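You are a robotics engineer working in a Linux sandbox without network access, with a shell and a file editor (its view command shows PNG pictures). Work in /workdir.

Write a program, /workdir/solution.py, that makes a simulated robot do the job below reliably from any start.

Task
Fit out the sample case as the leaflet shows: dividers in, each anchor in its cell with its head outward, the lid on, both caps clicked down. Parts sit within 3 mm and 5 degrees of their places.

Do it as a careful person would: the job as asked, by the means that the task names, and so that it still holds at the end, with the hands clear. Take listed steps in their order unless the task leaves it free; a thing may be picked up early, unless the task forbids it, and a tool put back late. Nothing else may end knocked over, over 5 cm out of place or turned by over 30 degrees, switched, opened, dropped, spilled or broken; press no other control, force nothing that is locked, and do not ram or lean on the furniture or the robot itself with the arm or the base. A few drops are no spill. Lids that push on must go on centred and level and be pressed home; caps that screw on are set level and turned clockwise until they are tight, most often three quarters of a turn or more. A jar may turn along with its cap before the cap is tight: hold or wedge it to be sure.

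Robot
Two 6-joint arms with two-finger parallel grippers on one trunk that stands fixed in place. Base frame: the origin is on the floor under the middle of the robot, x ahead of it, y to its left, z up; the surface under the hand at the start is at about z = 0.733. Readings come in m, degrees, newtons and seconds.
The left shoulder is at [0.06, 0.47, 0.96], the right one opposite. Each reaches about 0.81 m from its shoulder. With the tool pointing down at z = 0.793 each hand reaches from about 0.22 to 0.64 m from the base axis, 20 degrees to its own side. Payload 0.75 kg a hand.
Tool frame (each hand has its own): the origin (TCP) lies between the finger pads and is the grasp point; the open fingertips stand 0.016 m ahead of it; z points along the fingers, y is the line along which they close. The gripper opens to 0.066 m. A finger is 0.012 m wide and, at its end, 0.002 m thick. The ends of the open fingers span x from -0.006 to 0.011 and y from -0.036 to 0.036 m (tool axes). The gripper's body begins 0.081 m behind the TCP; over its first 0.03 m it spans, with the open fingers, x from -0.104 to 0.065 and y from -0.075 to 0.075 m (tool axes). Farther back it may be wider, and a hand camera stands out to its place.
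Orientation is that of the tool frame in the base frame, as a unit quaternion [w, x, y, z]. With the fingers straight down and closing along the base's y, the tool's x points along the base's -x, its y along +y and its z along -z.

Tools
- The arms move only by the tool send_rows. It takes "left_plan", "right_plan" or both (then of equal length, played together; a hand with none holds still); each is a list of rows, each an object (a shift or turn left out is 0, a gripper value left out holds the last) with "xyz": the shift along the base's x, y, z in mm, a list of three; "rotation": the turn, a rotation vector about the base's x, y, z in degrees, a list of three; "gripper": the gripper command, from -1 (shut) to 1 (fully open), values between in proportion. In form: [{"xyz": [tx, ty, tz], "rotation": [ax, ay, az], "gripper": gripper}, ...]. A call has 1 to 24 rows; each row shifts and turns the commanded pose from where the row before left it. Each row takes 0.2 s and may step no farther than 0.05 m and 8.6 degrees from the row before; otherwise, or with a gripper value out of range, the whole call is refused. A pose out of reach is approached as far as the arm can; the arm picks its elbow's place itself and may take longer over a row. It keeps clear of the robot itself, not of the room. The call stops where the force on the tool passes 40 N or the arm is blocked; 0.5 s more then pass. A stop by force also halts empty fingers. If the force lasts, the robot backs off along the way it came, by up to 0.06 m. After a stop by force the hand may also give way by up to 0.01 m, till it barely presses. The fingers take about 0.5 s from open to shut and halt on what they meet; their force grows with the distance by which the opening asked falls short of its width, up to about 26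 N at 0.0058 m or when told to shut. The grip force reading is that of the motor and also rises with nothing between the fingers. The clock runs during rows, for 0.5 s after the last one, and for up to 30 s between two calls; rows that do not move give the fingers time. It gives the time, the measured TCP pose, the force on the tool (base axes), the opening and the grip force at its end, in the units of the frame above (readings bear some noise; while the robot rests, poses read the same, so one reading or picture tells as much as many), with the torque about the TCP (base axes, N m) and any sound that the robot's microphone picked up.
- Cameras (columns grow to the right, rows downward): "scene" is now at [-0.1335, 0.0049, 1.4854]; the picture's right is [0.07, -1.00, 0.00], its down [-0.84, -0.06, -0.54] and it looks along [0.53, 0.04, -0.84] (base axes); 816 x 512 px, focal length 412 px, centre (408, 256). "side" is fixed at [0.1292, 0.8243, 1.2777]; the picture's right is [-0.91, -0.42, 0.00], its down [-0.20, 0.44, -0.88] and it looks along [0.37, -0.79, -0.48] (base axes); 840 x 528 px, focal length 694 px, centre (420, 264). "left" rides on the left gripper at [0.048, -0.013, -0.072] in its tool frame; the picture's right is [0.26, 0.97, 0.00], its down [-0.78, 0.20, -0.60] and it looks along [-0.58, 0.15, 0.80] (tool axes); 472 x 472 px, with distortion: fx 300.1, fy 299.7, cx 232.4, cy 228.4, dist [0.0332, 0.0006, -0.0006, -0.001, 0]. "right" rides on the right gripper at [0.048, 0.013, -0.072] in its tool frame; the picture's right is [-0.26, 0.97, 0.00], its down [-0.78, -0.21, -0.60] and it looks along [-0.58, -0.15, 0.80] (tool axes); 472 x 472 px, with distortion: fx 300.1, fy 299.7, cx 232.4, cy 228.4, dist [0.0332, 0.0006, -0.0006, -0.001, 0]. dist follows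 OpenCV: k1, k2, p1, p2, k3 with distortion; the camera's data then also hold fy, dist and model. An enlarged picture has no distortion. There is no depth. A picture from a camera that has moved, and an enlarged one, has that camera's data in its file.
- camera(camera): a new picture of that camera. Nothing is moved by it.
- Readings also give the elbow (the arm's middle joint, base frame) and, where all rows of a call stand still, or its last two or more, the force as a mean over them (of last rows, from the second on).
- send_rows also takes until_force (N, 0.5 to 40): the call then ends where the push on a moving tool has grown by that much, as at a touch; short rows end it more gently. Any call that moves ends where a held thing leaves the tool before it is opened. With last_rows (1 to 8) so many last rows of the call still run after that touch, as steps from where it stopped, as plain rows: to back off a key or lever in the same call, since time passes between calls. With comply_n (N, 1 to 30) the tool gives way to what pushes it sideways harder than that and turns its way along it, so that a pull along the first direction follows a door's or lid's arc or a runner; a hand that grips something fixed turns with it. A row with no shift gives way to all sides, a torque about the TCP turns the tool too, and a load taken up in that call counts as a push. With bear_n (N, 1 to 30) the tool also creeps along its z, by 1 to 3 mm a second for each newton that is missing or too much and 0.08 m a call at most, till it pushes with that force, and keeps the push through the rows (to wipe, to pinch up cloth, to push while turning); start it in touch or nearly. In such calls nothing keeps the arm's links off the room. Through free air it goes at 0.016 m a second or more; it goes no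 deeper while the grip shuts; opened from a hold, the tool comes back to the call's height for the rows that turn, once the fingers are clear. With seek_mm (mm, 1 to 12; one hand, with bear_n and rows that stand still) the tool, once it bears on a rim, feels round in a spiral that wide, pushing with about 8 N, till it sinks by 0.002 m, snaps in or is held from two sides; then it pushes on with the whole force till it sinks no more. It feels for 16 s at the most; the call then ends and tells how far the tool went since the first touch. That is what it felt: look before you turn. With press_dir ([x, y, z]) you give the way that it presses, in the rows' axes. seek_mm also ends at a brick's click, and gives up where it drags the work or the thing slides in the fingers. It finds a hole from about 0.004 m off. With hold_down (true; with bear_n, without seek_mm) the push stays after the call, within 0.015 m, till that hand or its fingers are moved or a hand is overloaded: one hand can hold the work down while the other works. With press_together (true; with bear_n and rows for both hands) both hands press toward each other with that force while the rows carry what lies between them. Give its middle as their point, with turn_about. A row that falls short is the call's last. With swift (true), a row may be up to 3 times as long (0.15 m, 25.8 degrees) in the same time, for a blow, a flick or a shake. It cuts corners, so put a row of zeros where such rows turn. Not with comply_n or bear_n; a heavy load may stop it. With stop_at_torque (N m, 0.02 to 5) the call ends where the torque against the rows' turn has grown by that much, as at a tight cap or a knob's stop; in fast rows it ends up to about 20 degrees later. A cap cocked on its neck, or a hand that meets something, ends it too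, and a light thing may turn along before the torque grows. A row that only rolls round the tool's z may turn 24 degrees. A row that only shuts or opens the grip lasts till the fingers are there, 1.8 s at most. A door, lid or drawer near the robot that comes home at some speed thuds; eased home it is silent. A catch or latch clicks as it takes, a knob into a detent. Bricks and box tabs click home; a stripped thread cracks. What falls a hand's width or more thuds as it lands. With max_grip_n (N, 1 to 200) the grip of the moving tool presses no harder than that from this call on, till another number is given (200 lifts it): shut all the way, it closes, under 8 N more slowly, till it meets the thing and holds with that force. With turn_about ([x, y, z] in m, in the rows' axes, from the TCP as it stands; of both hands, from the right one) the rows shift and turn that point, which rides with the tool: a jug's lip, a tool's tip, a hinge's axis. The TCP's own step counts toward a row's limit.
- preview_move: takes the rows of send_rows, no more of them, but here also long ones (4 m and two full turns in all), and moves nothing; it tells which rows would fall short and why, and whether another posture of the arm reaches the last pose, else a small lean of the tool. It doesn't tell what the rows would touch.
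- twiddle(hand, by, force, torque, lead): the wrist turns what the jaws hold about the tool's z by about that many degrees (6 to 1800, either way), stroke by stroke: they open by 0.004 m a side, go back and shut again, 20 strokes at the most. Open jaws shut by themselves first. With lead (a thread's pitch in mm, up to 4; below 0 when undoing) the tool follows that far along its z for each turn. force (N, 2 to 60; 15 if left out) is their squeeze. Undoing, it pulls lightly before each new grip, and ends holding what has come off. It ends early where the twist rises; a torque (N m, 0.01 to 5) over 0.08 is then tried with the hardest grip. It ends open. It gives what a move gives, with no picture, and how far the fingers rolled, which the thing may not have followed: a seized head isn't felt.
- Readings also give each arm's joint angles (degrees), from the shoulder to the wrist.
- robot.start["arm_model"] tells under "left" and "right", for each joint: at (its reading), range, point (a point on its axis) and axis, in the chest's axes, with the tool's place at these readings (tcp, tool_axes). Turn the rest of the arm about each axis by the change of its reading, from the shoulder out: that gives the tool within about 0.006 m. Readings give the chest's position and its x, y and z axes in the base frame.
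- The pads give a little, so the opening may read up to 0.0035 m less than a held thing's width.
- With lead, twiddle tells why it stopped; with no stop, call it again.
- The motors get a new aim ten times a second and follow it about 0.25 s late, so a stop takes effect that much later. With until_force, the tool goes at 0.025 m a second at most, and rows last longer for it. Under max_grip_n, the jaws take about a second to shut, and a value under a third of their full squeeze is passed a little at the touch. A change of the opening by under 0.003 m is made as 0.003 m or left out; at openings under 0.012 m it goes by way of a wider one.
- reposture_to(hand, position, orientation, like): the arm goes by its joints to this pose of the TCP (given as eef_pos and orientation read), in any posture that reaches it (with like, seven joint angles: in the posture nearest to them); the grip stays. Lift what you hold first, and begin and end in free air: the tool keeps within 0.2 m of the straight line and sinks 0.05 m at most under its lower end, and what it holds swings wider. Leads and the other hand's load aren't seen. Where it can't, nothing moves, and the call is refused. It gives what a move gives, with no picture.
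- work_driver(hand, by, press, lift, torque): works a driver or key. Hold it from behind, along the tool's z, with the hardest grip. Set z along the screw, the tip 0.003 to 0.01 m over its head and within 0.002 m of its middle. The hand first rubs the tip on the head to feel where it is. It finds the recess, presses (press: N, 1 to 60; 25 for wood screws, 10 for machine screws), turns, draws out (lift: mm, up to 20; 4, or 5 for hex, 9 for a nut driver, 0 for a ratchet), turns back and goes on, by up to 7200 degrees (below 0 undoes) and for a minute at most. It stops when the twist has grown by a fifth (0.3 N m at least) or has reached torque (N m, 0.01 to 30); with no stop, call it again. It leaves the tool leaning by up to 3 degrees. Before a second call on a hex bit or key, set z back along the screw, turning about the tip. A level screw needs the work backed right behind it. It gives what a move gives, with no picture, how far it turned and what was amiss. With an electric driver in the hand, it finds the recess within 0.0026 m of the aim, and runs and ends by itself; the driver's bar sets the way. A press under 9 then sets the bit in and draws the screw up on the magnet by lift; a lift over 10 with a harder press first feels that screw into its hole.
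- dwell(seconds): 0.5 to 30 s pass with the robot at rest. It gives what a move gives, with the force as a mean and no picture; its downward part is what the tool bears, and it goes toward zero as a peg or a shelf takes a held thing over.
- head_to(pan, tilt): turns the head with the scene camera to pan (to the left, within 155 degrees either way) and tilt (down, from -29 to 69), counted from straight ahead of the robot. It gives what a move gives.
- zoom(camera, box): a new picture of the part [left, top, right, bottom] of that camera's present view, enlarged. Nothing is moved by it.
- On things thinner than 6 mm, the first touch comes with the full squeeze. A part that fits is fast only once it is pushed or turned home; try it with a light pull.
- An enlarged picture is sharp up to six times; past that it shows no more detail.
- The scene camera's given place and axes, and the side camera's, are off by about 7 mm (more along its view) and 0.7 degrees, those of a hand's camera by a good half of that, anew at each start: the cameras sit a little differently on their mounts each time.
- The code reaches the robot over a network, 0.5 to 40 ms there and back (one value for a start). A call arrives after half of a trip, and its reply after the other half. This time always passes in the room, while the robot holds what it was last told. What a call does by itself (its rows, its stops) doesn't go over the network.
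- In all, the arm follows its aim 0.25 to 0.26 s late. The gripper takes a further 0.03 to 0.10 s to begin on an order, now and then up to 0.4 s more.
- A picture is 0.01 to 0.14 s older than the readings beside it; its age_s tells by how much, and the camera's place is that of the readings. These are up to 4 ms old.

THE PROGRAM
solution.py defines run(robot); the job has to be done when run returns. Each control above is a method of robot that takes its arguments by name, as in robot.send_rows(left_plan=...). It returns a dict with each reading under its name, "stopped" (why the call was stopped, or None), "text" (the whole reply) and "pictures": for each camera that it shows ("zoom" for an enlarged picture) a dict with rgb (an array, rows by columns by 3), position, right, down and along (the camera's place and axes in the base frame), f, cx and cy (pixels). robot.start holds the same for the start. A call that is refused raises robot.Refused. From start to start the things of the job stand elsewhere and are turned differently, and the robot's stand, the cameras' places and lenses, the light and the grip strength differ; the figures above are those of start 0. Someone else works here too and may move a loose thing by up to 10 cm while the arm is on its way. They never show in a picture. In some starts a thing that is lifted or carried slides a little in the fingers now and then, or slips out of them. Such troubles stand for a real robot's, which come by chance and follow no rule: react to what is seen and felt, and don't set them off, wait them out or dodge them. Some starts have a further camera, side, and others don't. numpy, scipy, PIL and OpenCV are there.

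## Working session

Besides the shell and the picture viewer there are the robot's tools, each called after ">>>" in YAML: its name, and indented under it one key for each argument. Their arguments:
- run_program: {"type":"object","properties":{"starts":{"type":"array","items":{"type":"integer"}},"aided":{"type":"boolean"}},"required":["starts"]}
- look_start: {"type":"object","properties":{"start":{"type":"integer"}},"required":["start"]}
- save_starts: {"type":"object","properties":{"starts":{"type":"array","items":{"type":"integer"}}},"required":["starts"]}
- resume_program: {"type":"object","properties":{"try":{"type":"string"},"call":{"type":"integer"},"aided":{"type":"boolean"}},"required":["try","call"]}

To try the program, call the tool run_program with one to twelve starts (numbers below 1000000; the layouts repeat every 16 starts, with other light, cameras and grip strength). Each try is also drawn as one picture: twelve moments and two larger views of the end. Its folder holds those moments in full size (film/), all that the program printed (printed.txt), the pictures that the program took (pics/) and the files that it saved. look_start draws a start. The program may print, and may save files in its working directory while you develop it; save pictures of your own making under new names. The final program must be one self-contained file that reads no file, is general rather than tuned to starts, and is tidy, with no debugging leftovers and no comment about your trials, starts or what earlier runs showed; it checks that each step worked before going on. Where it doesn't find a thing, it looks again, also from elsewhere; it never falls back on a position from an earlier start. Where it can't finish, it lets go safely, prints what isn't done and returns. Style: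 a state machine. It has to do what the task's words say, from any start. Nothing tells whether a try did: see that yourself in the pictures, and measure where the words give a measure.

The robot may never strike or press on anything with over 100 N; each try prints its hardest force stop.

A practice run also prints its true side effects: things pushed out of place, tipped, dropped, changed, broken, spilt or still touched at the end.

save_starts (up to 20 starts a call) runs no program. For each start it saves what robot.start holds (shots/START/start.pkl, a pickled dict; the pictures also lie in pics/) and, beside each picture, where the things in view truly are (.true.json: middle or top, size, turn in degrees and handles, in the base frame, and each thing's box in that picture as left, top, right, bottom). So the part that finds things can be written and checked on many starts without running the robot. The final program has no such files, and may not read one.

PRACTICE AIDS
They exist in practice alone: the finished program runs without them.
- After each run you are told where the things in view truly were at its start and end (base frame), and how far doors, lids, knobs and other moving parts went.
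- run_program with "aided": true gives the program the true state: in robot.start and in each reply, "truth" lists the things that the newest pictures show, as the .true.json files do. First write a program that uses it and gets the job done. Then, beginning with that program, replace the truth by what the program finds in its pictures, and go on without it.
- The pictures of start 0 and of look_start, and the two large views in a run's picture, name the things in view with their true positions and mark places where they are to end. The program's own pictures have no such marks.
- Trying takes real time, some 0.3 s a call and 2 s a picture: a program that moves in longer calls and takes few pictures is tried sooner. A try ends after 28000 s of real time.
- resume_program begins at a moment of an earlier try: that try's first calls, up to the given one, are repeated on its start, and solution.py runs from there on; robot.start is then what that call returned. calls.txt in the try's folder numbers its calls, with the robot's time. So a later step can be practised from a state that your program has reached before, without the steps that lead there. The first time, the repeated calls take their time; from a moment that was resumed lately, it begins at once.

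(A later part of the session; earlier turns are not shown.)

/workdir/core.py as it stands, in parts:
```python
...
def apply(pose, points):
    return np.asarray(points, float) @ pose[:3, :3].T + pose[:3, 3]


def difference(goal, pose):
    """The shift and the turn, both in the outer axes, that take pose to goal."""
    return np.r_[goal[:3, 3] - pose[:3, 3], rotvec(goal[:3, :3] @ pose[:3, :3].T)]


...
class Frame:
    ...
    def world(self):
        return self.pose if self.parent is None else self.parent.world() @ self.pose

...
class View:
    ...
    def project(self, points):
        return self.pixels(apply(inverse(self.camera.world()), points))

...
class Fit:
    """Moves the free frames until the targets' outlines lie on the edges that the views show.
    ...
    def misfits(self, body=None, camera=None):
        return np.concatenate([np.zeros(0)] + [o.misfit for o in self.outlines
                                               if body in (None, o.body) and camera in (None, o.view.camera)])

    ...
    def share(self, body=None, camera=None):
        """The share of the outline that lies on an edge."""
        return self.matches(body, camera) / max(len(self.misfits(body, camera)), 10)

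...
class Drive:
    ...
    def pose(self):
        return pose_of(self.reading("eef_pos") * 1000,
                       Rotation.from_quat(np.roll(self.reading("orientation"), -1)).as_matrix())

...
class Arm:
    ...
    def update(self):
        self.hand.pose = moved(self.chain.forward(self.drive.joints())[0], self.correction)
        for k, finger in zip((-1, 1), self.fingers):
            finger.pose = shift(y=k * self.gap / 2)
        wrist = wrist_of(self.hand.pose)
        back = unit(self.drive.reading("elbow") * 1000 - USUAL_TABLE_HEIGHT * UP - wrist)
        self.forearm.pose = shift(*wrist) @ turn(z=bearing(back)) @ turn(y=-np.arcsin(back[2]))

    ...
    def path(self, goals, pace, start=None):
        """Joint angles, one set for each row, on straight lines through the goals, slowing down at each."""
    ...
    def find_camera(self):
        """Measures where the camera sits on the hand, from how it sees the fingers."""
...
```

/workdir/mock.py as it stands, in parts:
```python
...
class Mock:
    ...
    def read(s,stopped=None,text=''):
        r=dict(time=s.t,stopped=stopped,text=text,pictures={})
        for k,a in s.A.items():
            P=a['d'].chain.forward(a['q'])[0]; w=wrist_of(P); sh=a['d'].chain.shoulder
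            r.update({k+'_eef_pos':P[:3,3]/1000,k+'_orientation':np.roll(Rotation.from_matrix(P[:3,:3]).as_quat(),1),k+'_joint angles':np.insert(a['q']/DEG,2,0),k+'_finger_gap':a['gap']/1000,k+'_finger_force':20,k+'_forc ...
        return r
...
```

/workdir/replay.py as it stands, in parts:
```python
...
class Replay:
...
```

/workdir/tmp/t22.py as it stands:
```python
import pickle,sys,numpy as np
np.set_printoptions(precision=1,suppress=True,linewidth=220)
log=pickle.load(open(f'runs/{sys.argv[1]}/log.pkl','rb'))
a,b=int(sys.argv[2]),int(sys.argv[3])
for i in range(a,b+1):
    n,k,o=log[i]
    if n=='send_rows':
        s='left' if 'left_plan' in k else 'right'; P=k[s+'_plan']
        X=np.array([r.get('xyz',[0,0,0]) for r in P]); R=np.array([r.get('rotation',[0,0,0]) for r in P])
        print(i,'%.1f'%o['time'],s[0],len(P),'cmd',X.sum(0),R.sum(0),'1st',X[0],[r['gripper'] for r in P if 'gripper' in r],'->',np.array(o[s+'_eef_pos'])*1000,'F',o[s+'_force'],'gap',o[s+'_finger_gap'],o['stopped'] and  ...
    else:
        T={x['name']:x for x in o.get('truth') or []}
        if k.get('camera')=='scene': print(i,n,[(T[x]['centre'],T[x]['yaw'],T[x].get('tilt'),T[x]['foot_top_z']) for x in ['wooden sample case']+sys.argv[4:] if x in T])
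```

```bash
cd /workdir && cat data.py | head -40; cat > tmp/t38.py <<'EOF'
import sys,glob; sys.path.insert(0,'.')
from replay import *
from multiprocessing import Pool
def job(d):
    R=Replay(d); out=[]
    L=open(d+'/printed.txt').read().split('\n')
    for a in R.b.arms:
        i=next((int(l.split()[0]) for l in L if f' look {a.side[0]}  ' in l),None)
        if i is None: continue
        R.i=i-3; R.link.readings=R.P[i-2]['last']; a.update(); given=a.camera.pose.copy()
        fits=[]; real=Fit.__init__
        def init(s,*x): real(s,*x); fits.append((s.share(),len(s.misfits()),(difference(a.camera.pose,given)/U).round(1)))
        Fit.__init__=init
        ok=a.find_camera(); Fit.__init__=real
        f=sorted(fits[1::2],key=lambda e:-e[0])
        out.append(f'{d[5:]} {a.side} {i-2} gap {a.gap:.1f} {ok} n {len(f)} best {f[0][0]:.2f} {f[0][1]} {f[0][2]} pos {a.camera.pose[:3,3].round(1)} tint {a.camera.table_tint}')
    return out
D=[d for p in sys.argv[1:] for d in sorted(glob.glob(f'runs/{p}*'))]
for o in Pool(2).map(job,D): print(*o,sep='\n')
EOF
./py tmp/t38.py 025 024 | cut -c1-200
```

```text
import pickle, cv2, numpy as np, glob
def load(run):
    log=pickle.load(open(run+'/log.pkl','rb')); out=[]; last=log[0][2]
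    for i,(n,k,o) in enumerate(log):
        if 'left_eef_pos' in o: last=o
        if i and o['pictures']:
            c,p=list(o['pictures'].items())[0]
            out.append(dict(i=i,tag=o.get('tag'),cam=k['camera'],pic=p,kind=c,last=last,truth=o.get('truth')))
    files=[f for f in glob.glob(run+'/pics/*.png') if '/000_' not in f]
    files.sort(key=lambda f:int(f.split('/')[-1].split('_')[0]))
    assert len(files)==len(out),(len(files),len(out))
    for f,o in zip(files,out): o['file']=f
    return log,out
def pic(o):
    p=dict(o['pic']); p['rgb']=cv2.imread(o['file'])[...,::-1].copy(); return p
def proj(p,X):
    d=np.asarray(X)-p['position']*1000; z=d@p['along']
    return np.stack([p['cx']+p['f']*(d@p['right'])/z-.5,p['cy']+p['f']*(d@p['down'])/z-.5],-1)
def rect(p,O,a,b,xr,yr,s=8,grid=5,pj=None):
    xs=np.arange(xr[0]*s,xr[1]*s)/s; ys=np.arange(yr[1]*s,yr[0]*s,-1)/s
    X=O+xs[None,:,None]*a+ys[:,None,None]*b
    uv=(pj(X) if pj else proj(p,X)).astype(np.float32)
    im=cv2.remap(p['rgb'],uv[...,0],uv[...,1],cv2.INTER_CUBIC)[...,::-1].copy()
    im=np.uint8(np.clip(im*(120/np.median(im)),0,255)); ov=im.copy()
    for x in range(-300,300,grid):
        if xr[0]<=x<xr[1]:
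            c=int((x-xr[0])*s); cv2.line(ov,(c,0),(c,im.shape[0]),(255,255,0),1)
            if x%(2*grid)==0: cv2.putText(im,str(x),(c+1,10),0,0.35,(0,0,255)); cv2.putText(ov,str(x),(c+1,10),0,0.35,(0,0,255))
    for y in range(-300,300,grid):
        if yr[0]<y<=yr[1]:
            c=int((yr[1]-y)*s); cv2.line(ov,(0,c),(im.shape[1],c),(255,255,0),1)
            if y%(2*grid)==0: cv2.putText(im,str(y),(0,c-1),0,0.35,(0,0,255)); cv2.putText(ov,str(y),(0,c-1),0,0.35,(0,0,255))
    return cv2.addWeighted(im,0.75,ov,0.25,0)
025_start112 left 29 gap 30.1 True n 75 best 0.66 422 [ 9.  -3.3  0.3 -0.2 -0.   0.1] pos [ 57.2 -14.7 -71.6] tint [-0.07 -0.13  4.87]
025_start112 right 44 gap 30.1 True n 75 best 0.51 419 [ 0.5 -0.6 -4.  -0.   0.   0. ] pos [ 50.   12.7 -76.8] tint [-0.05 -0.13  4.87]
025_start113 left 29 gap 30.1 True n 1 best 0.74 391 [ 0.2  1.4  3.5  0.1  0.1 -0.1] pos [ 48.3 -10.1 -68.3] tint [-0.15 -0.06  4.65]
025_start113 right 44 gap 30.1 True n 75 best 0.50 402 [ 5.9 -1.1 -3.9  0.1  0.  -0.1] pos [ 55.3  12.6 -76.9] tint [-0.13 -0.05  4.56]
025_start114 left 29 gap 30.0 True n 75 best 0.64 394 [ 7.5 -2.9 -5.8  0.1  0.  -0.1] pos [ 55.6 -14.5 -77.5] tint [-0.09 -0.1   4.76]
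025_start114 right 44 gap 30.0 True n 75 best 0.47 402 [-3.4  3.4 -3.5 -0.  -0.   0. ] pos [ 46.1  16.8 -76.2] tint [-0.1  -0.1   4.84]
025_start115 left 29 gap 30.0 True n 75 best 0.70 395 [-2.8 -1.9  2.7  0.1  0.  -0.1] pos [ 45.2 -13.2 -69.3] tint [-0.26  0.01  5.05]
025_start115 right 44 gap 30.0 True n 75 best 0.53 388 [ 9.8  2.9 -5.5  0.   0.  -0. ] pos [ 58.1  15.9 -77.3] tint [-0.12 -0.04  5.02]
025_start116 left 29 gap 30.0 True n 1 best 0.73 387 [-5.1 -1.4  7.  -0.2  0.   0.2] pos [ 43.  -12.8 -64.6] tint [-0.03 -0.15  4.72]
025_start116 right 44 gap 30.0 False n 75 best 0.38 398 [ 9.2  2.2 -2.2 -0.   0.   0. ] pos [ 49.3  13.2 -73. ] tint [-0.09 -0.11  4.81]
025_start117 left 29 gap 30.0 True n 75 best 0.60 411 [ 0.1 -0.3 -3.   0.1 -0.  -0.2] pos [ 47.9 -11.8 -75. ] tint [-0.07 -0.16  4.62]
025_start117 right 44 gap 30.0 True n 75 best 0.55 397 [ 4.5 -3.6 -3.2  0.   0.  -0. ] pos [ 54.    9.7 -76.2] tint [-0.07 -0.14  4.72]
025_start118 left 29 gap 30.0 True n 75 best 0.62 401 [-0.3  1.1 -6.5  0.1  0.  -0.1] pos [ 48.5 -10.7 -77.7] tint [-0.1  -0.13  4.75]
025_start118 right 44 gap 30.0 True n 75 best 0.58 397 [ 2.9 -3.5  5.2 -0.1 -0.   0. ] pos [ 52.3   9.9 -67.8] tint [-0.07 -0.11  4.78]
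025_start119 left 29 gap 30.0 True n 75 best 0.59 424 [ 4.6 -2.7 -2.1 -0.1  0.1  0. ] pos [ 52.8 -14.4 -73.8] tint [-0.11 -0.1   4.69]
025_start119 right 44 gap 30.0 True n 75 best 0.56 422 [ 0.4 -0.4 -0.5 -0.  -0.   0. ] pos [ 49.7  13.  -73.1] tint [-0.15 -0.04  4.64]
025_start120 left 29 gap 29.9 True n 1 best 0.75 390 [-3.5 -3.2  9.3 -0.   0.1  0. ] pos [ 44.8 -14.8 -62.6] tint [-0.07 -0.11  4.91]
025_start120 right 44 gap 29.9 True n 75 best 0.55 410 [ 4.  -1.6  2.9 -0.1  0.   0.1] pos [ 53.3  11.7 -69.7] tint [-0.11 -0.09  4.91]
025_start121 left 29 gap 30.0 True n 75 best 0.67 391 [ 3.2  1.3 -0.3 -0.  -0.   0. ] pos [ 51.2 -10.2 -72.5] tint [-0.12 -0.09  4.89]
025_start121 right 44 gap 30.0 True n 75 best 0.53 411 [-0.   3.2 -0.1 -0.   0.   0. ] pos [ 49.5  16.5 -73. ] tint [-0.13 -0.08  4.92]
025_start122 left 29 gap 30.0 True n 75 best 0.67 390 [ 4.2  1.3 -3.3 -0.1  0.   0. ] pos [ 52.3 -10.3 -75.2] tint [-0.07 -0.18  4.72]
025_start122 right 44 gap 30.0 True n 75 best 0.52 426 [ 1.2 -0.3 -0.7  0.1 -0.  -0.1] pos [ 50.5  13.2 -73.5] tint [-0.1  -0.16  4.6 ]
025_start123 left 28 gap 30.1 True n 75 best 0.68 403 [ 2.  -1.3  1.6  0.  -0.1 -0.1] pos [ 50.4 -13.  -70.2] tint [-0.1  -0.11  4.94]
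025_start123 right 43 gap 30.1 True n 75 best 0.46 389 [-2.8 -6.3  2.   0.1  0.1 -0.1] pos [ 46.6   7.  -71.1] tint [-0.08 -0.12  4.94]
024_start1 left 29 gap 30.0 True n 1 best 0.75 391 [-1.9 -0.9  7.3  0.1  0.1 -0.2] pos [ 46.4 -12.6 -64.3] tint [-0.1  -0.11  4.95]
024_start1 right 44 gap 30.0 True n 75 best 0.49 425 [ 5.  -0.1 -0.3 -0.1  0.   0.1] pos [ 54.2  13.3 -73.1] tint [-0.1  -0.09  5.13]
024_start11 left 29 gap 30.0 True n 75 best 0.60 420 [-0.7 -5.4  0.3  0.   0.  -0. ] pos [ 47.5 -17.  -71.8] tint [-0.06 -0.16  4.95]
024_start11 right 44 gap 30.0 True n 75 best 0.47 422 [ 0.4  2.   1.4  0.1  0.  -0. ] pos [ 49.6  15.6 -71.3] tint [-0.09 -0.11  4.9 ]
024_start3 left 29 gap 29.9 True n 1 best 0.78 389 [-12.7   5.3   9.1  -0.1  -0.   -0. ] pos [ 37.   -6.6 -61.6] tint [-0.12 -0.09  4.65]
024_start3 right 44 gap 29.9 True n 75 best 0.53 415 [-3.9  1.5  2.8  0.1  0.  -0.1] pos [ 45.6  14.6 -70. ] tint [-0.09 -0.09  4.69]
024_start4 left 29 gap 30.0 True n 75 best 0.65 402 [ 0.3 -0.9  0.2 -0.1  0.   0.1] pos [ 48.3 -12.6 -71.7] tint [-0.1  -0.09  4.72]
024_start4 right 44 gap 30.0 True n 75 best 0.41 420 [-2.5  0.4 -0.3  0.   0.1  0. ] pos [ 46.9  13.6 -73.1] tint [-0.08 -0.07  4.66]
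024_start6 left 29 gap 30.1 True n 75 best 0.67 387 [ 2.1  2.3 -0.1 -0.   0.1 -0. ] pos [ 50.   -9.2 -71.8] tint [-0.07 -0.12  4.65]
024_start6 right 44 gap 30.1 True n 75 best 0.64 406 [-1.8 -0.7  2.1  0.1 -0.  -0.1] pos [ 47.6  12.7 -70.5] tint [-0.11 -0.08  4.75]
024_start7 left 29 gap 30.0 True n 75 best 0.61 417 [ 2.3 -1.6 -1.2  0.   0.1 -0.1] pos [ 50.3 -13.3 -72.7] tint [-0.09 -0.1   4.97]
024_start7 right 44 gap 30.0 True n 75 best 0.56 419 [ 5.3  0.9 -0.7  0.   0.   0. ] pos [ 54.5  14.2 -73.6] tint [-0.16 -0.06  4.89]
024_start8 left 29 gap 30.0 True n 1 best 0.71 396 [ 0.7  1.  -0.4 -0.   0.1 -0. ] pos [ 48.9 -10.8 -72. ] tint [-0.1  -0.1   4.87]
024_start8 right 44 gap 30.0 True n 75 best 0.68 389 [-6.1 -5.2  7.7  0.  -0.   0. ] pos [ 43.1   7.8 -65.2] tint [-0.09 -0.08  4.74]
024_start9 left 29 gap 29.9 True n 75 best 0.60 423 [-0.3 -4.2 -0.   0.   0.1  0. ] pos [ 47.8 -16.3 -72.2] tint [-0.09 -0.16  4.84]
024_start9 right 44 gap 29.9 True n 75 best 0.58 403 [-0.9 -0.7  3.   0.  -0.  -0. ] pos [ 48.3  12.4 -69.9] tint [-0.09 -0.09  4.78]
```

```bash
cd /workdir && cat > tmp/t39.py <<'EOF'
import sys,glob; sys.path.insert(0,'.')
from replay import *
def ov(fit):
    ims=[]
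    for view in dict.fromkeys(o.view for o in fit.outlines):
        im = np.uint8(np.clip(view.rgb[..., ::-1] * 1.25, 0, 255)).copy()
        for o in fit.outlines:
            if o.view is view:
                for p, m in zip(view.project(apply(o.body.world(), o.points)), o.misfit):
                    cv2.circle(im, (int(p[0] * 8), int(p[1] * 8)), 6, (0, 255, 0) if abs(m) < 1.5 else (255, 0, 255) if np.isinf(m) else (0,0,255), -1, cv2.LINE_AA, 3)
        ims.append(im)
    return np.hstack(ims)
ims=[]
for d in sys.argv[1:]:
    d='runs/'+d; R=Replay(d); L=open(d+'/printed.txt').read().split('\n'); col=[]
    for a in R.b.arms:
        i=next((int(l.split()[0]) for l in L if f' look {a.side[0]}  ' in l),None)
        R.i=i-3; R.link.readings=R.P[i-2]['last']; a.update()
        fits=[]; real=Fit.__init__
        def init(s,*x): real(s,*x); fits.append((s.share(),ov(s)))
        Fit.__init__=init; a.find_camera(); Fit.__init__=real
        col.append(max(fits[1::2],key=first)[1])
    ims.append(np.vstack(col))
cv2.imwrite('tmp/m.png',np.hstack(ims))
EOF
./py tmp/t39.py 025_start116 024_start4 025_start114 025_start123
```

```text
(no output)
```

View /workdir/tmp/m.png

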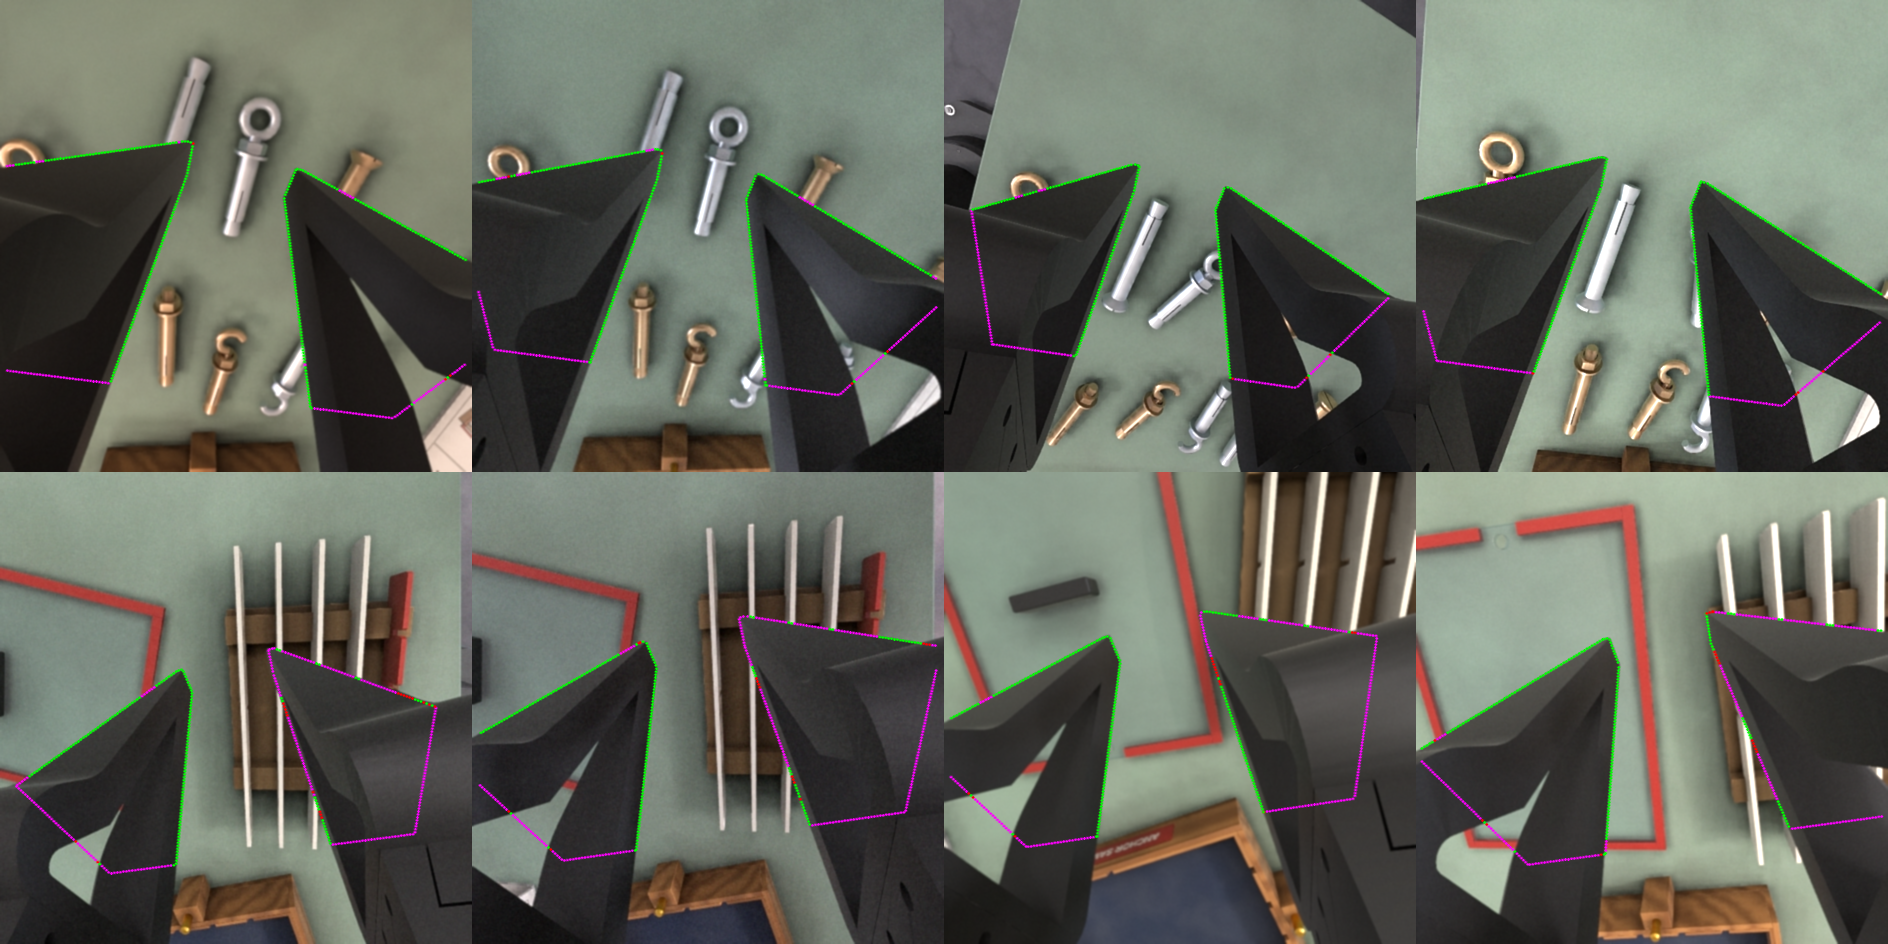

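```bash
cd /workdir && grep -B22 -A12 "Setback" runs/025_start120/printed.txt | cut -c1-170; ./py tmp/t22.py 025_start120 524 534 "gold hook anchor"| cut -c1-240
```

```text
 500  629 SEAT gold dome anchor left [-4.  0.] roll -0
 501  632   go [386.  76.  81.] miss [ 0.6 -0.5 -0.  -0.   0.  -0.1]
 502  637   go [574. 451.  55.] miss [-0.2 -1.2 -0.7 -0.1  0.   0. ]
 504  637 look l gold dome anchor 0.94 0.92 0.00 0.94 0.99 0.00 dh [ 0.9  0.1  0.   0.   0.  -0. ]
 505  640   go [575. 451.  23.] miss [-0.7 -0.6  2.1  0.  -0.   0.3]
 506  641   go [575. 451.  23.] miss [ 0.4 -0.7  1.6  0.1 -0.1 -0.1]
 507  643   go [575. 451.  23.] miss [ 0.9 -0.6  1.5 -0.3 -0.2 -0.3]
 508  644   go [575. 451.  23.] miss [ 0.3 -0.6  0.8 -0.3 -0.2  0. ]
 510  644 look l gold dome anchor 0.94 0.91 0.00 0.96 0.92 0.00 dh [-0.   0.3  0.3  0.1  0.  -0. ]
 511  646   go [575. 451.  23.] miss [ 0.5 -0.4  0.2 -0.3  0.3 -0. ]
 513  646 look l gold dome anchor 0.93 0.91 0.00 0.96 0.92 0.00 dh [-0.   0.1  0.1  0.1 -0.   0. ]
 514  647   gap 0 -> 13.3 32.4
 515  649   go [575. 451.  48.] miss [ 2.   0.2 -0.1  0.1 -0.3  0.2]
 516  651   go [577. 451.  93.] miss [-0.2 -0.2 -3.7  0.   0.2  0.1]
 519  663   go [350.  98.  71.] miss [-0.2  1.1 -0.8 -0.1  0.1 -0.1]
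 522  663 look l gold dome anchor 0.97 0.96 0.94 0.98 0.92 0.96 dh [-0.8 -0.3 -0.7 -0.1 -0.6 -0.1] grip [-0.   0.4 -0.3  0.1 -0.   0.1]
 525  663 look l gold dome anchor 0.97 0.96 0.94 0.99 0.92 0.96 dh [ 0.  0. -0. -0.  0.  0.] grip [-0.   0.4 -0.3  0.1  0.   0. ]
 526  670   go [351.  98.  40.] miss [-0.8 -0.1 -0.   0.1  0.3  0.3]
 527  671   go [351.  98.  40.] miss [-0.9  1.2 -1.   0.2  0.1 -0.1]
 528  672   go [351.  98.  40.] miss [-0.   0.1  0.   0.1 -0.   0.2]
 531  672 look l gold dome anchor 0.95 0.96 0.94 0.99 0.92 0.92 dh [ 0.  -0.1  0.1 -0.1  0.1 -0. ] grip [-0.   0.5 -0.4  0.1  0.1 -0.1]
 532  675    STOPPED stopped in row 2 (left hand): the force on the tool passed its limit at 40 N (the readings are from after the stop); the commanded pose is now the me
Setback: the left arm stopped: stopped in row 2 (left hand): the force on the tool passed its limit at 40 N (the readings are from after the stop); the commanded pose is 
 533  677   go [351.  98.  76.] miss [ 2.9 -4.7  8.6 -1.1 -0.6 -0.3]
 535  688   go [290. 520. 300.] miss [ 1.8 -4.1 11.8  0.9  0.6 -0.1]
 544  688 INSPECT x [-0.5  0.2  1.4] y [-0.  -2.5  0.7] not seated ['gold stud anchor', 'gold countersunk anchor', 'silver eye anchor', 'silver hook anchor']
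 544  688    TRUE x [-1.5 -0.2  1.5] y [-0.9 -2.7  0.1]
 544  688 SURVEY missing [] case [349.  38.] -92 True -92.0
 544  688 SEAT gold stud anchor left [-4.  0.] roll -0
 545  695   go [291. 517. 312.] miss [ 1.8  0.  -2.2 -0.1  0.7 -0.1]
 547  705   go [363. 269.  55.] miss [-1.  -0.9 -0.6  0.   0.1  0.3]
 549  705 look l gold stud anchor 0.96 0.94 0.00 0.99 0.98 0.00 dh [-0.2  0.4  0.3 -0.1 -0.1 -0.1]
 550  708   go [364. 269.  23.] miss [-0.6  0.8 -0.1 -0.   0.   0.4]
 551  709   go [364. 269.  23.] miss [-0.9  0.9 -0.2  0.2 -0.  -0.1]
 552  710   go [364. 269.  23.] miss [-1.   0.3 -0.2  0.1  0.1 -0.1]
524 zoom [([0.342, 0.036, 0.762], -92.0, 0, [0.737, 0.787]), ([0.377, 0.09, 0.754], 0.0, 85, [0.735, 0.773])]
526 669.6 l 8 cmd [  7.   -2.6 -26.9] [-0.6  0.2  0.3] 1st [ 2.8 -0.3 -0.9] [] -> [342.8  90.8 777.3] F [-6.8, 8.5, 2.4] gap 0.0133 None
527 671.0 l 4 cmd [-1.6 -0.1  8.4] [-0.4 -0.5 -0.7] 1st [-2.  -0.1  8.4] [] -> [342.7  92.1 776.4] F [7.3, -10.6, -5.5] gap 0.0133 None
528 672.3 l 4 cmd [ 1.9 -3.  -2.2] [-0.2 -0.1  0.7] 1st [ 1.3 -2.2 -2.7] [] -> [343.6  91.  777.4] F [-3.2, 5.0, -2.2] gap 0.0133 None
530 zoom [([0.342, 0.036, 0.762], -92.0, 0, [0.737, 0.787]), ([0.377, 0.09, 0.754], 0.0, 85, [0.735, 0.773])]
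532 675.2 l 2 cmd [0 0 0] [0 0 0] 1st [0 0 0] [-0.5] -> [343.5  90.4 778. ] F [-0.5, 0.8, 2.7] gap 0.0211 stopped in row 2 (left hand): the force on the tool passed i
533 677.3 l 8 cmd [ 5.6 -7.7 54.9] [-2.2 -1.6 -0.1] 1st [ 4.8 -6.7 20.3] [] -> [346.5  85.9 821.7] F [-0.1, -0.5, -5.0] gap 0.0218 None
534 682.8 l 24 cmd [-35.1 229.3 107.8] [  3.4   3.5 -82.7] 1st [ 0.7 -1.3  1.1] [1.0] -> [317.3 306.6 943.8] F [5.4, -5.8, 0.4] gap 0.0656 None
```

```bash
cd /workdir && sed -n 402,440p runs/025_start122/printed.txt | cut -c1-150; grep -B16 -A6 "Setback" runs/025_start123/printed.txt | cut -c1-150; cat src/50_chain.py | sed -n 1,90p
```

```text
 635  851 SEAT gold hook anchor left [ 3. 26.] roll -48
 636  855   go [422.  80.  81.] miss [ 0.  -0.9  1.2 -0.2 -0.   0. ]
 637  858   go [467. 242.  54.] miss [ 0.3 -0.3  1.  -0.2  0.1  0.1]
 639  858 look l gold hook anchor 0.79 0.89 0.00 0.80 0.86 0.00 dh [-0.7 -0.5  0.4 -0.2 -0.1 -0.1]
 640  862   go [470. 242.  19.] miss [ 0.8 -0.9  4.  -0.1 -1.2  0.4]
 641  863   go [470. 242.  19.] miss [ 1.2 -0.9  3.8 -0.2 -1.3  0.4]
 642  864   go [470. 242.  19.] miss [-0.4 -0.1  2.9  0.  -0.9  0.3]
 643  866   go [470. 242.  19.] miss [ 0.3  0.4  2.6 -0.1 -0.9  0.4]
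 645  866 look l gold hook anchor 0.80 0.89 0.00 0.97 0.84 0.00 dh [-0.1 -0.   0.6  0.  -0.2  0. ]
 646  868   go [470. 242.  19.] miss [-0.1  0.4  3.   0.  -1.   0.1]
 647  869   go [470. 242.  19.] miss [-0.1  0.4  3.   0.  -1.   0.1]
 648  871   go [470. 242.  19.] miss [-0.5  0.4  1.8  0.1 -1.   0.3]
 649  872   go [470. 242.  19.] miss [-1.   0.6  2.3  0.1 -0.8  0.2]
 651  872 look l gold hook anchor 0.78 0.89 0.00 0.95 0.84 0.00 dh [ 0.1  0.2 -0.1  0.  -0.   0. ]
 652  874   go [470. 242.  19.] miss [-0.9  0.8  2.2  0.1 -0.9  0.2]
 653  876   go [470. 242.  19.] miss [-1.6  1.2  2.1  0.1 -0.6  0.1]
 654  877   go [470. 242.  19.] miss [-1.3  1.1  1.7  0.1 -0.7  0.3]
 655  878   go [470. 242.  19.] miss [-1.3  1.2  1.5 -0.1 -0.6  0.5]
 657  878 look l gold hook anchor 0.77 0.89 0.00 0.94 0.83 0.00 dh [ 0.2 -0.2  0.   0.  -0.1 -0. ]
 658  881   go [470. 242.  19.] miss [-1.1  0.9  1.5 -0.1 -0.6  0.5]
 659  882   go [470. 242.  19.] miss [-1.1  0.9  1.5 -0.1 -0.7  0.3]
 660  883   go [470. 242.  19.] miss [-1.1  0.9  1.5 -0.1 -0.7  0.3]
 661  885   go [470. 242.  19.] miss [-1.1  0.9  1.5 -0.1 -0.7  0.3]
 663  885 look l gold hook anchor 0.77 0.89 0.00 0.94 0.83 0.00 dh [ 0.   0.   0.  -0.1  0.1  0.1]
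 664  887   go [470. 242.  19.] miss [-1.2  0.9  1.5 -0.4 -0.6  0.5]
 665  888   go [470. 242.  19.] miss [-1.2  0.9  1.5 -0.4 -0.6  0.5]
 666  890   go [470. 242.  19.] miss [-1.2  0.9  1.5 -0.4 -0.6  0.5]
 667  891   go [470. 242.  19.] miss [-2.5  1.7  1.6 -0.  -0.2  0.1]
 669  891 look l gold hook anchor 0.79 0.88 0.00 0.98 0.81 0.00 dh [-0.2  0.3  0.2  0.1 -0.1 -0.1]
 670  893   go [470. 242.  19.] miss [-2.6  2.   1.5  0.1 -0.6 -0.1]
 671  894   go [470. 242.  19.] miss [-2.6  2.   1.5  0.1 -0.6 -0.1]
 672  896   go [470. 242.  19.] miss [-2.7  2.   1.7  0.1 -0.4 -0. ]
Setback: the left arm stopped: out of reach.
 674  899   go [468. 244.  56.] miss [ 2.9 -1.8  7.2 -0.4 -0.6  0.2]
 676  909   go [290. 520. 300.] miss [ 2.1 -2.5 10.4  0.6  0.5 -0.4]
 685  909 INSPECT x [-0.4] y [0.1] not seated ['gold hook anchor', 'gold dome anchor', 'gold stud anchor', 'gold countersunk anchor']
 685  909    TRUE x [-0.5] y [-0.]
 689  909 SURVEY missing ['silver dome anchor'] case [352.  28.] -89 True -88.0
 689  909 SEAT gold hook anchor left [-5. -0.] roll -75
 431  584   go [405. 325.  47.] miss [ 0.  -1.1  0.1 -0.1  0.3 -0.3]
 432  585   go [405. 324.  92.] miss [ 0.2 -0.3 -0.2 -0.1  0.2  0.2]
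 433  589   go [459.  90.  70.] miss [-0.4 -0.9  1.3  0.  -0.1 -0.3]
 436  589 look l gold eye anchor 0.98 0.95 0.93 0.95 0.93 0.92 dh [ 0.3 -0.4 -0.2  0.6  0.2  0.1] grip [ 0.3  0.2 -0.6  0.1  0.9  0. ]
 439  589 look l gold eye anchor 0.98 0.95 0.93 0.96 0.93 0.88 dh [ 0.   0.  -0.1  0.   0.  -0. ] grip [ 0.3  0.1 -0.7  0.1  0.9  0. ]
 440  595   go [459.  90.  40.] miss [ 0.7 -0.2  0.1 -0.  -0.1  0.1]
 441  596   go [459.  90.  40.] miss [ 0.4 -0.  -0.2  0.1 -0.  -0.2]
 444  596 look l gold eye anchor 0.92 0.95 0.93 0.93 0.85 0.69 dh [-0.2 -0.1  0.1 -0.2 -0.  -0. ] grip [ 0.3  0.2 -0.8  0.3  0.8 -0. ]
 445  600   gap 16.3 -> 16.2 0.1
 446  602   go [459.  91.  70.] miss [ 0.7 -0.3  0.6  0.1 -0.1  0.1]
 449  602 look l gold eye anchor 0.94 0.92 0.91 0.91 0.34 0.61 dh [ 0.1  0.2 -0.1  0.2 -0.1  0. ]
 449  602 SEATED gold eye anchor [-0.7  2.2  0.  -0.6  4.8 -0. ] true [-1.3  3.   0.9] roll 4
 449  602 ASIDE gold hook anchor left [548. 397.  10.] [ -5. -30.] [410. 360.  11.] roll -125
 450  606   go [459.  91.  81.] miss [-0.1  0.2 -1.1  0.1  0.1 -0. ]
 453  620   go [553. 389.  54.] miss [ 0.2  0.4  1.5 -0.2 -0.1 -0.1]
 455  620 look l gold hook anchor 0.96 0.94 0.00 0.98 0.94 0.00 dh [ 0.1 -0.2  0.1 -0.3 -0.   0.1]
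Setback: the left arm can't take the pose for the gold hook anchor.
 456  623   go [553. 389.  91.] miss [ 0.4  0.  -1.3  0.   0.1 -0. ]
 458  630   go [290. 520. 300.] miss [-0.1 -0.3  1.8  0.3 -0.5 -0.2]
 467  630 INSPECT x [-0.9] y [4.] not seated ['gold hook anchor', 'gold dome anchor', 'gold stud anchor', 'gold countersunk anchor']
 467  630    TRUE x [-1.3] y [3.]
 467  630 SURVEY missing [] case [386.  41.] -91 True -91.0
 467  630 SEAT gold hook anchor left [-3. 23.] roll -98

# ----------------------------------------------------------------------------------------- kinematics

JOINTS = [0, 1, 3, 4, 5, 6]
JOINT_MARGINS = np.array([10, 2, 10, 10, 10, 10])  # degrees to keep from the ends of their ranges
WRIST_BEHIND = 200.0


def downward(yaw, lean=0.0):
    """The hand's axes, fingers down and camera toward yaw. A positive lean takes the wrist away from that side."""
    return turn(z=yaw) @ turn(x=np.pi) @ turn(y=lean)


def wrist_of(pose):
    return pose[:3, 3] - WRIST_BEHIND * pose[:3, 2]


class Chain:
    """The six joints of an arm, in the base frame."""

    def __init__(self, start, side):
        model = start["arm_model"][side]
        chest = pose_of(np.array(start["chest position"]) * 1000, np.array(start["chest axes"]).T)
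        self.at = np.array(model["at"])[JOINTS] * DEG
        self.limits = np.array(model["range"])[JOINTS] * DEG
        self.points = apply(chest, np.array(model["point"])[JOINTS] * 1000)
        self.axes = np.array([unit(chest[:3, :3] @ model["axis"][j]) for j in JOINTS])
        axes = Rotation.from_matrix(chest[:3, :3] @ np.array(model["tool_axes"]).T).as_matrix()
        self.tool = pose_of(apply(chest, np.array(model["tcp"]) * 1000), axes)

    @property
    def shoulder(self):
        return self.points[1]

    def adjusted(self, errors):
        """The chain in the table's frame, given the errors of its joints' zeros, its base and its tool."""
        base, other = moved(np.eye(4), errors[6:12]) @ shift(z=-USUAL_TABLE_HEIGHT), copy.copy(self)
        other.at = self.at - errors[:6]
        other.points, other.axes = apply(base, self.points), self.axes @ base[:3, :3].T
        other.tool = base @ self.tool @ shift(*errors[12:])
        return other

    def forward(self, joints):
        """The tool's pose, and its shift and turn per radian of each joint."""
        pose, points, axes = np.eye(4), [], []
        for point, axis, angle in zip(self.points, self.axes, joints - self.at):
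            points.append(apply(pose, point))
            axes.append(pose[:3, :3] @ axis)
            swing = rotation(axis * angle)
            pose = pose @ pose_of(point - swing @ point, swing)
        pose = pose @ self.tool
        return pose, np.hstack([np.cross(axes, pose[:3, 3] - points), axes]).T

    def stretch(self, pose):
        """How far the wrist is from the shoulder."""
        return norm(wrist_of(pose) - self.shoulder)

    def solve(self, goal):
        """The joint angles, with the elbow up and the wrist bent down, that come nearest to a pose."""
        joints = np.array([0, 20, 90, 0, 0, 0]) * DEG
        swing = bearing(wrist_of(goal) - self.shoulder) - bearing(wrist_of(self.tool) - self.shoulder)
        joints[0] = self.at[0] + self.axes[0, 2] * wrap(swing)
        for _ in range(12):
            pose, rates = self.forward(joints)
            miss = wrist_of(goal) - wrist_of(pose)
            if norm(miss) < 1:
                break
            wrist_rates = rates[:3, :3] - WRIST_BEHIND * np.cross(rates[3:, :3].T, pose[:3, 2]).T
            joints[:3] += np.clip(np.linalg.solve(wrist_rates, miss), -0.5, 0.5)
            joints[2] = max(joints[2], 5 * DEG)
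        pose, rates = self.forward(joints)
        roll, bend = rates[3:, 3], rates[3:, 4]
        wrist = np.column_stack([roll, bend, np.cross(roll, bend)])
        joints[3:] = Rotation.from_matrix(wrist.T @ goal[:3, :3] @ pose[:3, :3].T @ wrist).as_euler("XYX")
        return self.refine(goal, joints)

    def refine(self, goal, joints):
        for _ in range(2):
            pose, rates = self.forward(joints)
            joints = joints + np.clip(np.linalg.solve(rates, difference(goal, pose)), -0.1, 0.1)
        return joints

    def strain(self, pose):
        """0 for a pose that the arm takes with ease, 1 at the bounds of what it should be asked."""
        if self.stretch(pose) > 601:
            return 1 + (self.stretch(pose) - 590) / 30
        joints = self.solve(pose)
        room = np.minimum(joints - self.limits[:, 0], self.limits[:, 1] - joints) / DEG
        return max(0.0, (self.stretch(pose) - 520) / 70, 1 + (JOINT_MARGINS - room).max() / 12,
                   (abs(joints[3]) / DEG - 65) / 20, (28 - joints[4] / DEG) / 14)
```

```bash
cd /workdir && grep -A62 "SEAT lid" runs/025_start116/printed.txt | cut -c1-170 | head -75
```

```text
2379 3534 SEAT lid right [36. -0.] roll -0
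2380 3545   go [290. 520. 300.] miss [-0.1 -0.2 -0.6 -0.1  0.1 -0.4]
2381 3546   go [ 290. -521.  306.] miss [ 0.8 -0.2 -0.8  0.2  0.4 -0. ]
2382 3552   go [ 696. -377.   53.] miss [ 2.9  0.   6.7 -0.1 -0.6 -0. ]
2384 3552 look r lid 0.74 0.90 0.00 0.74 0.90 0.00 dh [-0.7  1.8 -0.7 -0.  -0.5  0.2]
2385 3554   go [ 696. -376.   45.] miss [-0.5  0.6  1.3  0.   0.  -0.2]
2387 3554 look r lid 0.91 0.89 0.00 0.91 0.89 0.00 dh [-0.1  0.   0.1 -0.  -0.  -0.1]
2388 3557   go [ 696. -376.   21.] miss [ 8.4  1.7 21.4 -0.3 -1.8  0.3]
2389 3559   go [ 696. -376.   21.] miss [ 8.3  1.6 21.5 -0.3 -2.   0.7]
2390 3561   go [ 696. -376.   21.] miss [ 7.   1.8 20.8 -0.  -2.1  0.5]
2391 3563   go [ 696. -376.   21.] miss [ 7.1  1.8 20.6 -0.1 -1.7  0.5]
2393 3563 look r lid 0.94 0.46 0.00 0.94 0.46 0.00 dh [-0.6 -1.6  0.2 -0.1  0.2 -0.6]
2394 3565   go [ 705. -377.   21.] miss [ 4.9  2.7 20.4 -0.2 -1.7  0.1]
2395 3567   go [ 705. -377.   21.] miss [ 5.4  2.8 20.2 -0.1 -1.5  0. ]
2396 3569   go [ 705. -377.   21.] miss [ 2.9  3.1 18.8 -0.  -1.2  0.5]
2397 3571   go [ 705. -377.   21.] miss [ 3.4  3.3 18.6  0.3 -1.2  0. ]
2399 3571 look r lid 0.95 0.22 0.00 0.95 0.22 0.00 dh [ 0.2 -1.3 -0.   0.1  0.2 -0.4]
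2400 3573   go [ 712. -379.   21.] miss [ 0.7  3.8 18.  -0.1 -1.   0.1]
2401 3575   go [ 712. -379.   21.] miss [-2.1  1.5  4.8  0.2  0.3  0.2]
2402 3577   go [ 712. -379.   21.] miss [-1.9  1.3  5.   0.3  0.2 -0.1]
2403 3578   go [ 712. -379.   21.] miss [-0.6  1.4  5.   0.3 -0.  -0.2]
2405 3578 look r lid 0.94 0.35 0.00 0.94 0.35 0.00 dh [0.3 0.7 0.2 0.1 0.  0.1]
2406 3580   go [ 721. -379.   21.] miss [-0.7  0.6  4.9 -0.2  0.1 -0.2]
2407 3581   go [ 721. -379.   21.] miss [ 1.1  0.3  5.2 -0.  -0.4 -0.2]
2408 3583   go [ 721. -379.   21.] miss [ 1.2  0.3  5.2 -0.2 -0.2  0.1]
2409 3584   go [ 721. -379.   21.] miss [ 1.1  0.3  5.1 -0.2 -0.3  0.1]
2411 3584 look r lid 0.92 0.38 0.00 0.92 0.38 0.00 dh [0.1 0.5 0.  0.1 0.  0. ]
2412 3586   go [ 732. -380.   21.] miss [-0.7  1.   5.  -0.1 -0.2 -0.1]
2413 3588   go [ 732. -380.   21.] miss [ 0.3  0.9  4.9 -0.1  0.   0.2]
2414 3589   go [ 732. -380.   21.] miss [ 1.3  0.8  4.9 -0.  -0.5  0.1]
2415 3590   go [ 732. -380.   21.] miss [ 1.6  0.8  5.   0.  -0.4  0.3]
2417 3590 look r lid 0.91 0.45 0.00 0.91 0.45 0.00 dh [-0.4  0.4  0.4  0.1  0.   0.1]
Setback: the right arm stopped: out of reach.
2419 3594   go [ 735. -379.   61.] miss [-1.2 -6.7 -8.6  0.2  0.4 -0.5]
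2420 3599   go [ 290. -520.  300.] miss [-1.1 -9.4 -4.1  0.5 -0.3 -1.5]
2429 3599 INSPECT x [0.4 0.3 1.4 1.1 0.1 0.3 0.6 0.4 0.6 0.1] y [-0.6 -3.7  0.8  0.1  1.4  0.1  2.5  0.4 -0.5 -0.1] not seated ['lid', 'first cap', 'second cap']
2429 3599    TRUE x [ 0.   0.   1.5  1.5 -0.5  1.   1.   0.5  0.5 -0.5] y [ 0.  -2.8  1.   1.   2.   0.   1.8  0.  -1.   0. ]
2429 3599 SURVEY missing [] case [365.  31.] 90 True 90.0
2430 3608   go [289. 521. 299.] miss [-1.2 -0.2  3.1 -0.  -0.6  0.1]
2431 3613   go [365. 141. 290.] miss [ 0.6 -1.1 -2.7  0.4  0.3  0. ]
2434 3613 INSPECT x [ 0.4  0.3  1.4  1.2  0.1  0.4  0.6  0.3  0.6 -0. ] y [-0.6 -3.7  0.9  0.3  1.5 -0.   2.5  0.5 -0.4  0.1] not seated ['lid', 'first cap', 'second cap'
2434 3613    TRUE x [ 0.   0.   1.5  1.5 -0.5  1.   1.   0.5  0.5 -0.5] y [ 0.  -2.8  1.   1.   2.   0.   1.8  0.  -1.   0. ]
2434 3613 SEAT lid right [-48.   0.] roll -0
2435 3624   go [290. 520. 300.] miss [ 0.9 -0.1 -1.2 -0.1 -0.  -0.4]
2436 3626   go [ 290. -532.  296.] miss [ 1.2 -1.3 -3.8  0.1  1.1  0.5]
2438 3633   go [ 751. -382.   58.] miss [ 0.1 -1.1  2.8 -0.1 -0.   0.2]
2440 3633 look r lid 0.79 0.91 0.00 0.79 0.91 0.00 dh [-1.9  3.1 -2.8  0.5 -0.   1. ]
2441 3635   go [ 751. -382.   50.] miss [ 0.4 -1.2  1.3  0.  -0.2  0. ]
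2443 3635 look r lid 0.98 0.91 0.00 0.98 0.91 0.00 dh [-0.8 -0.2  0.1 -0.  -0.1  0.1]
2444 3638   go [ 751. -382.   26.] miss [ 2.1 -1.9  6.7  0.  -0.8 -0.3]
2445 3639   go [ 751. -382.   26.] miss [ 2.3 -2.   6.7 -0.2 -0.7 -0.2]
2446 3641   go [ 751. -382.   26.] miss [ 2.8 -1.9  6.3 -0.4 -0.8 -0.1]
2447 3642   go [ 751. -382.   26.] miss [ 2.8 -1.8  5.8 -0.  -0.6  0. ]
2449 3642 look r lid 0.96 0.96 0.00 0.96 0.96 0.00 dh [ 0.1  0.5 -0.2 -0.  -0.1  0.1]
2450 3644   go [ 751. -382.   26.] miss [-2.5  1.4 -4.1  0.4  0.7 -0.3]
2451 3646   go [ 751. -382.   26.] miss [-2.3  1.3 -4.2  0.2  0.6 -0.3]
2452 3647   go [ 751. -382.   26.] miss [-2.5  0.9 -4.2  0.1  0.7 -0.3]
2453 3648   go [ 751. -382.   26.] miss [-0.9  1.8 -2.9  0.1  0.2  0.2]
2455 3648 look r lid 0.83 0.97 0.00 0.83 0.97 0.00 dh [ 0.4 -0.3 -0.6 -0.   0.  -0. ]
2456 3650   go [ 751. -382.   26.] miss [-1.6  0.4 -4.6  0.2  0.4  0.2]
2457 3652   go [ 751. -382.   26.] miss [ 0.1  0.1 -0.7  0.2  0.  -0.2]
2459 3652 look r lid 0.93 0.97 0.00 0.93 0.97 0.00 dh [-0.2  0.1  0.5 -0.  -0.  -0. ]
2460 3653   gap 0 -> 59.6 25.2
2461 3655   go [ 751. -381.   52.] miss [ -4.9  -1.6 -13.5  -0.5   1.2   0. ]
Setback: the right hand does not come free.
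2462 3657   go [ 746. -383.   74.] miss [ -5.8  -1.4 -17.8  -0.6   2.    0.2]
Setback: the right hand does not come free.
2463 3659   go [ 740. -384.   91.] miss [ -3.4  -1.3 -12.7  -0.4   1.2  -0.3]
2465 3667   go [ 290. -520.  300.] miss [-1.4  1.2  0.1 -0.  -0.2  0.3]
2474 3667 INSPECT x [0.3 0.3 1.4 1.1 0.1 0.3 0.6 0.4 0.6 0.2] y [-0.6 -3.6  0.9  0.2  1.4  0.1  2.5  0.5 -0.5 -0.1] not seated ['lid', 'first cap', 'second cap']
2474 3667    TRUE x [ 0.   0.   1.5  1.5 -0.5  1.   1.   0.5  0.5 -0.5] y [ 0.  -2.8  1.   1.   2.   0.   1.8  0.  -1.   0. ]
2474 3667 SURVEY missing [] case [365.  31.] 90 True 90.0
2474 3667 SEAT lid right [ 1. -0.] roll 1
2475 3676   go [ 291. -522.  301.] miss [ 0.6  0.9 -4.1  0.5  0.8 -0. ]
2477 3682   go [364.  25.  89.] miss [ 0.3 -2.4 -1.  -0.9 -0.2 -0.4]
```

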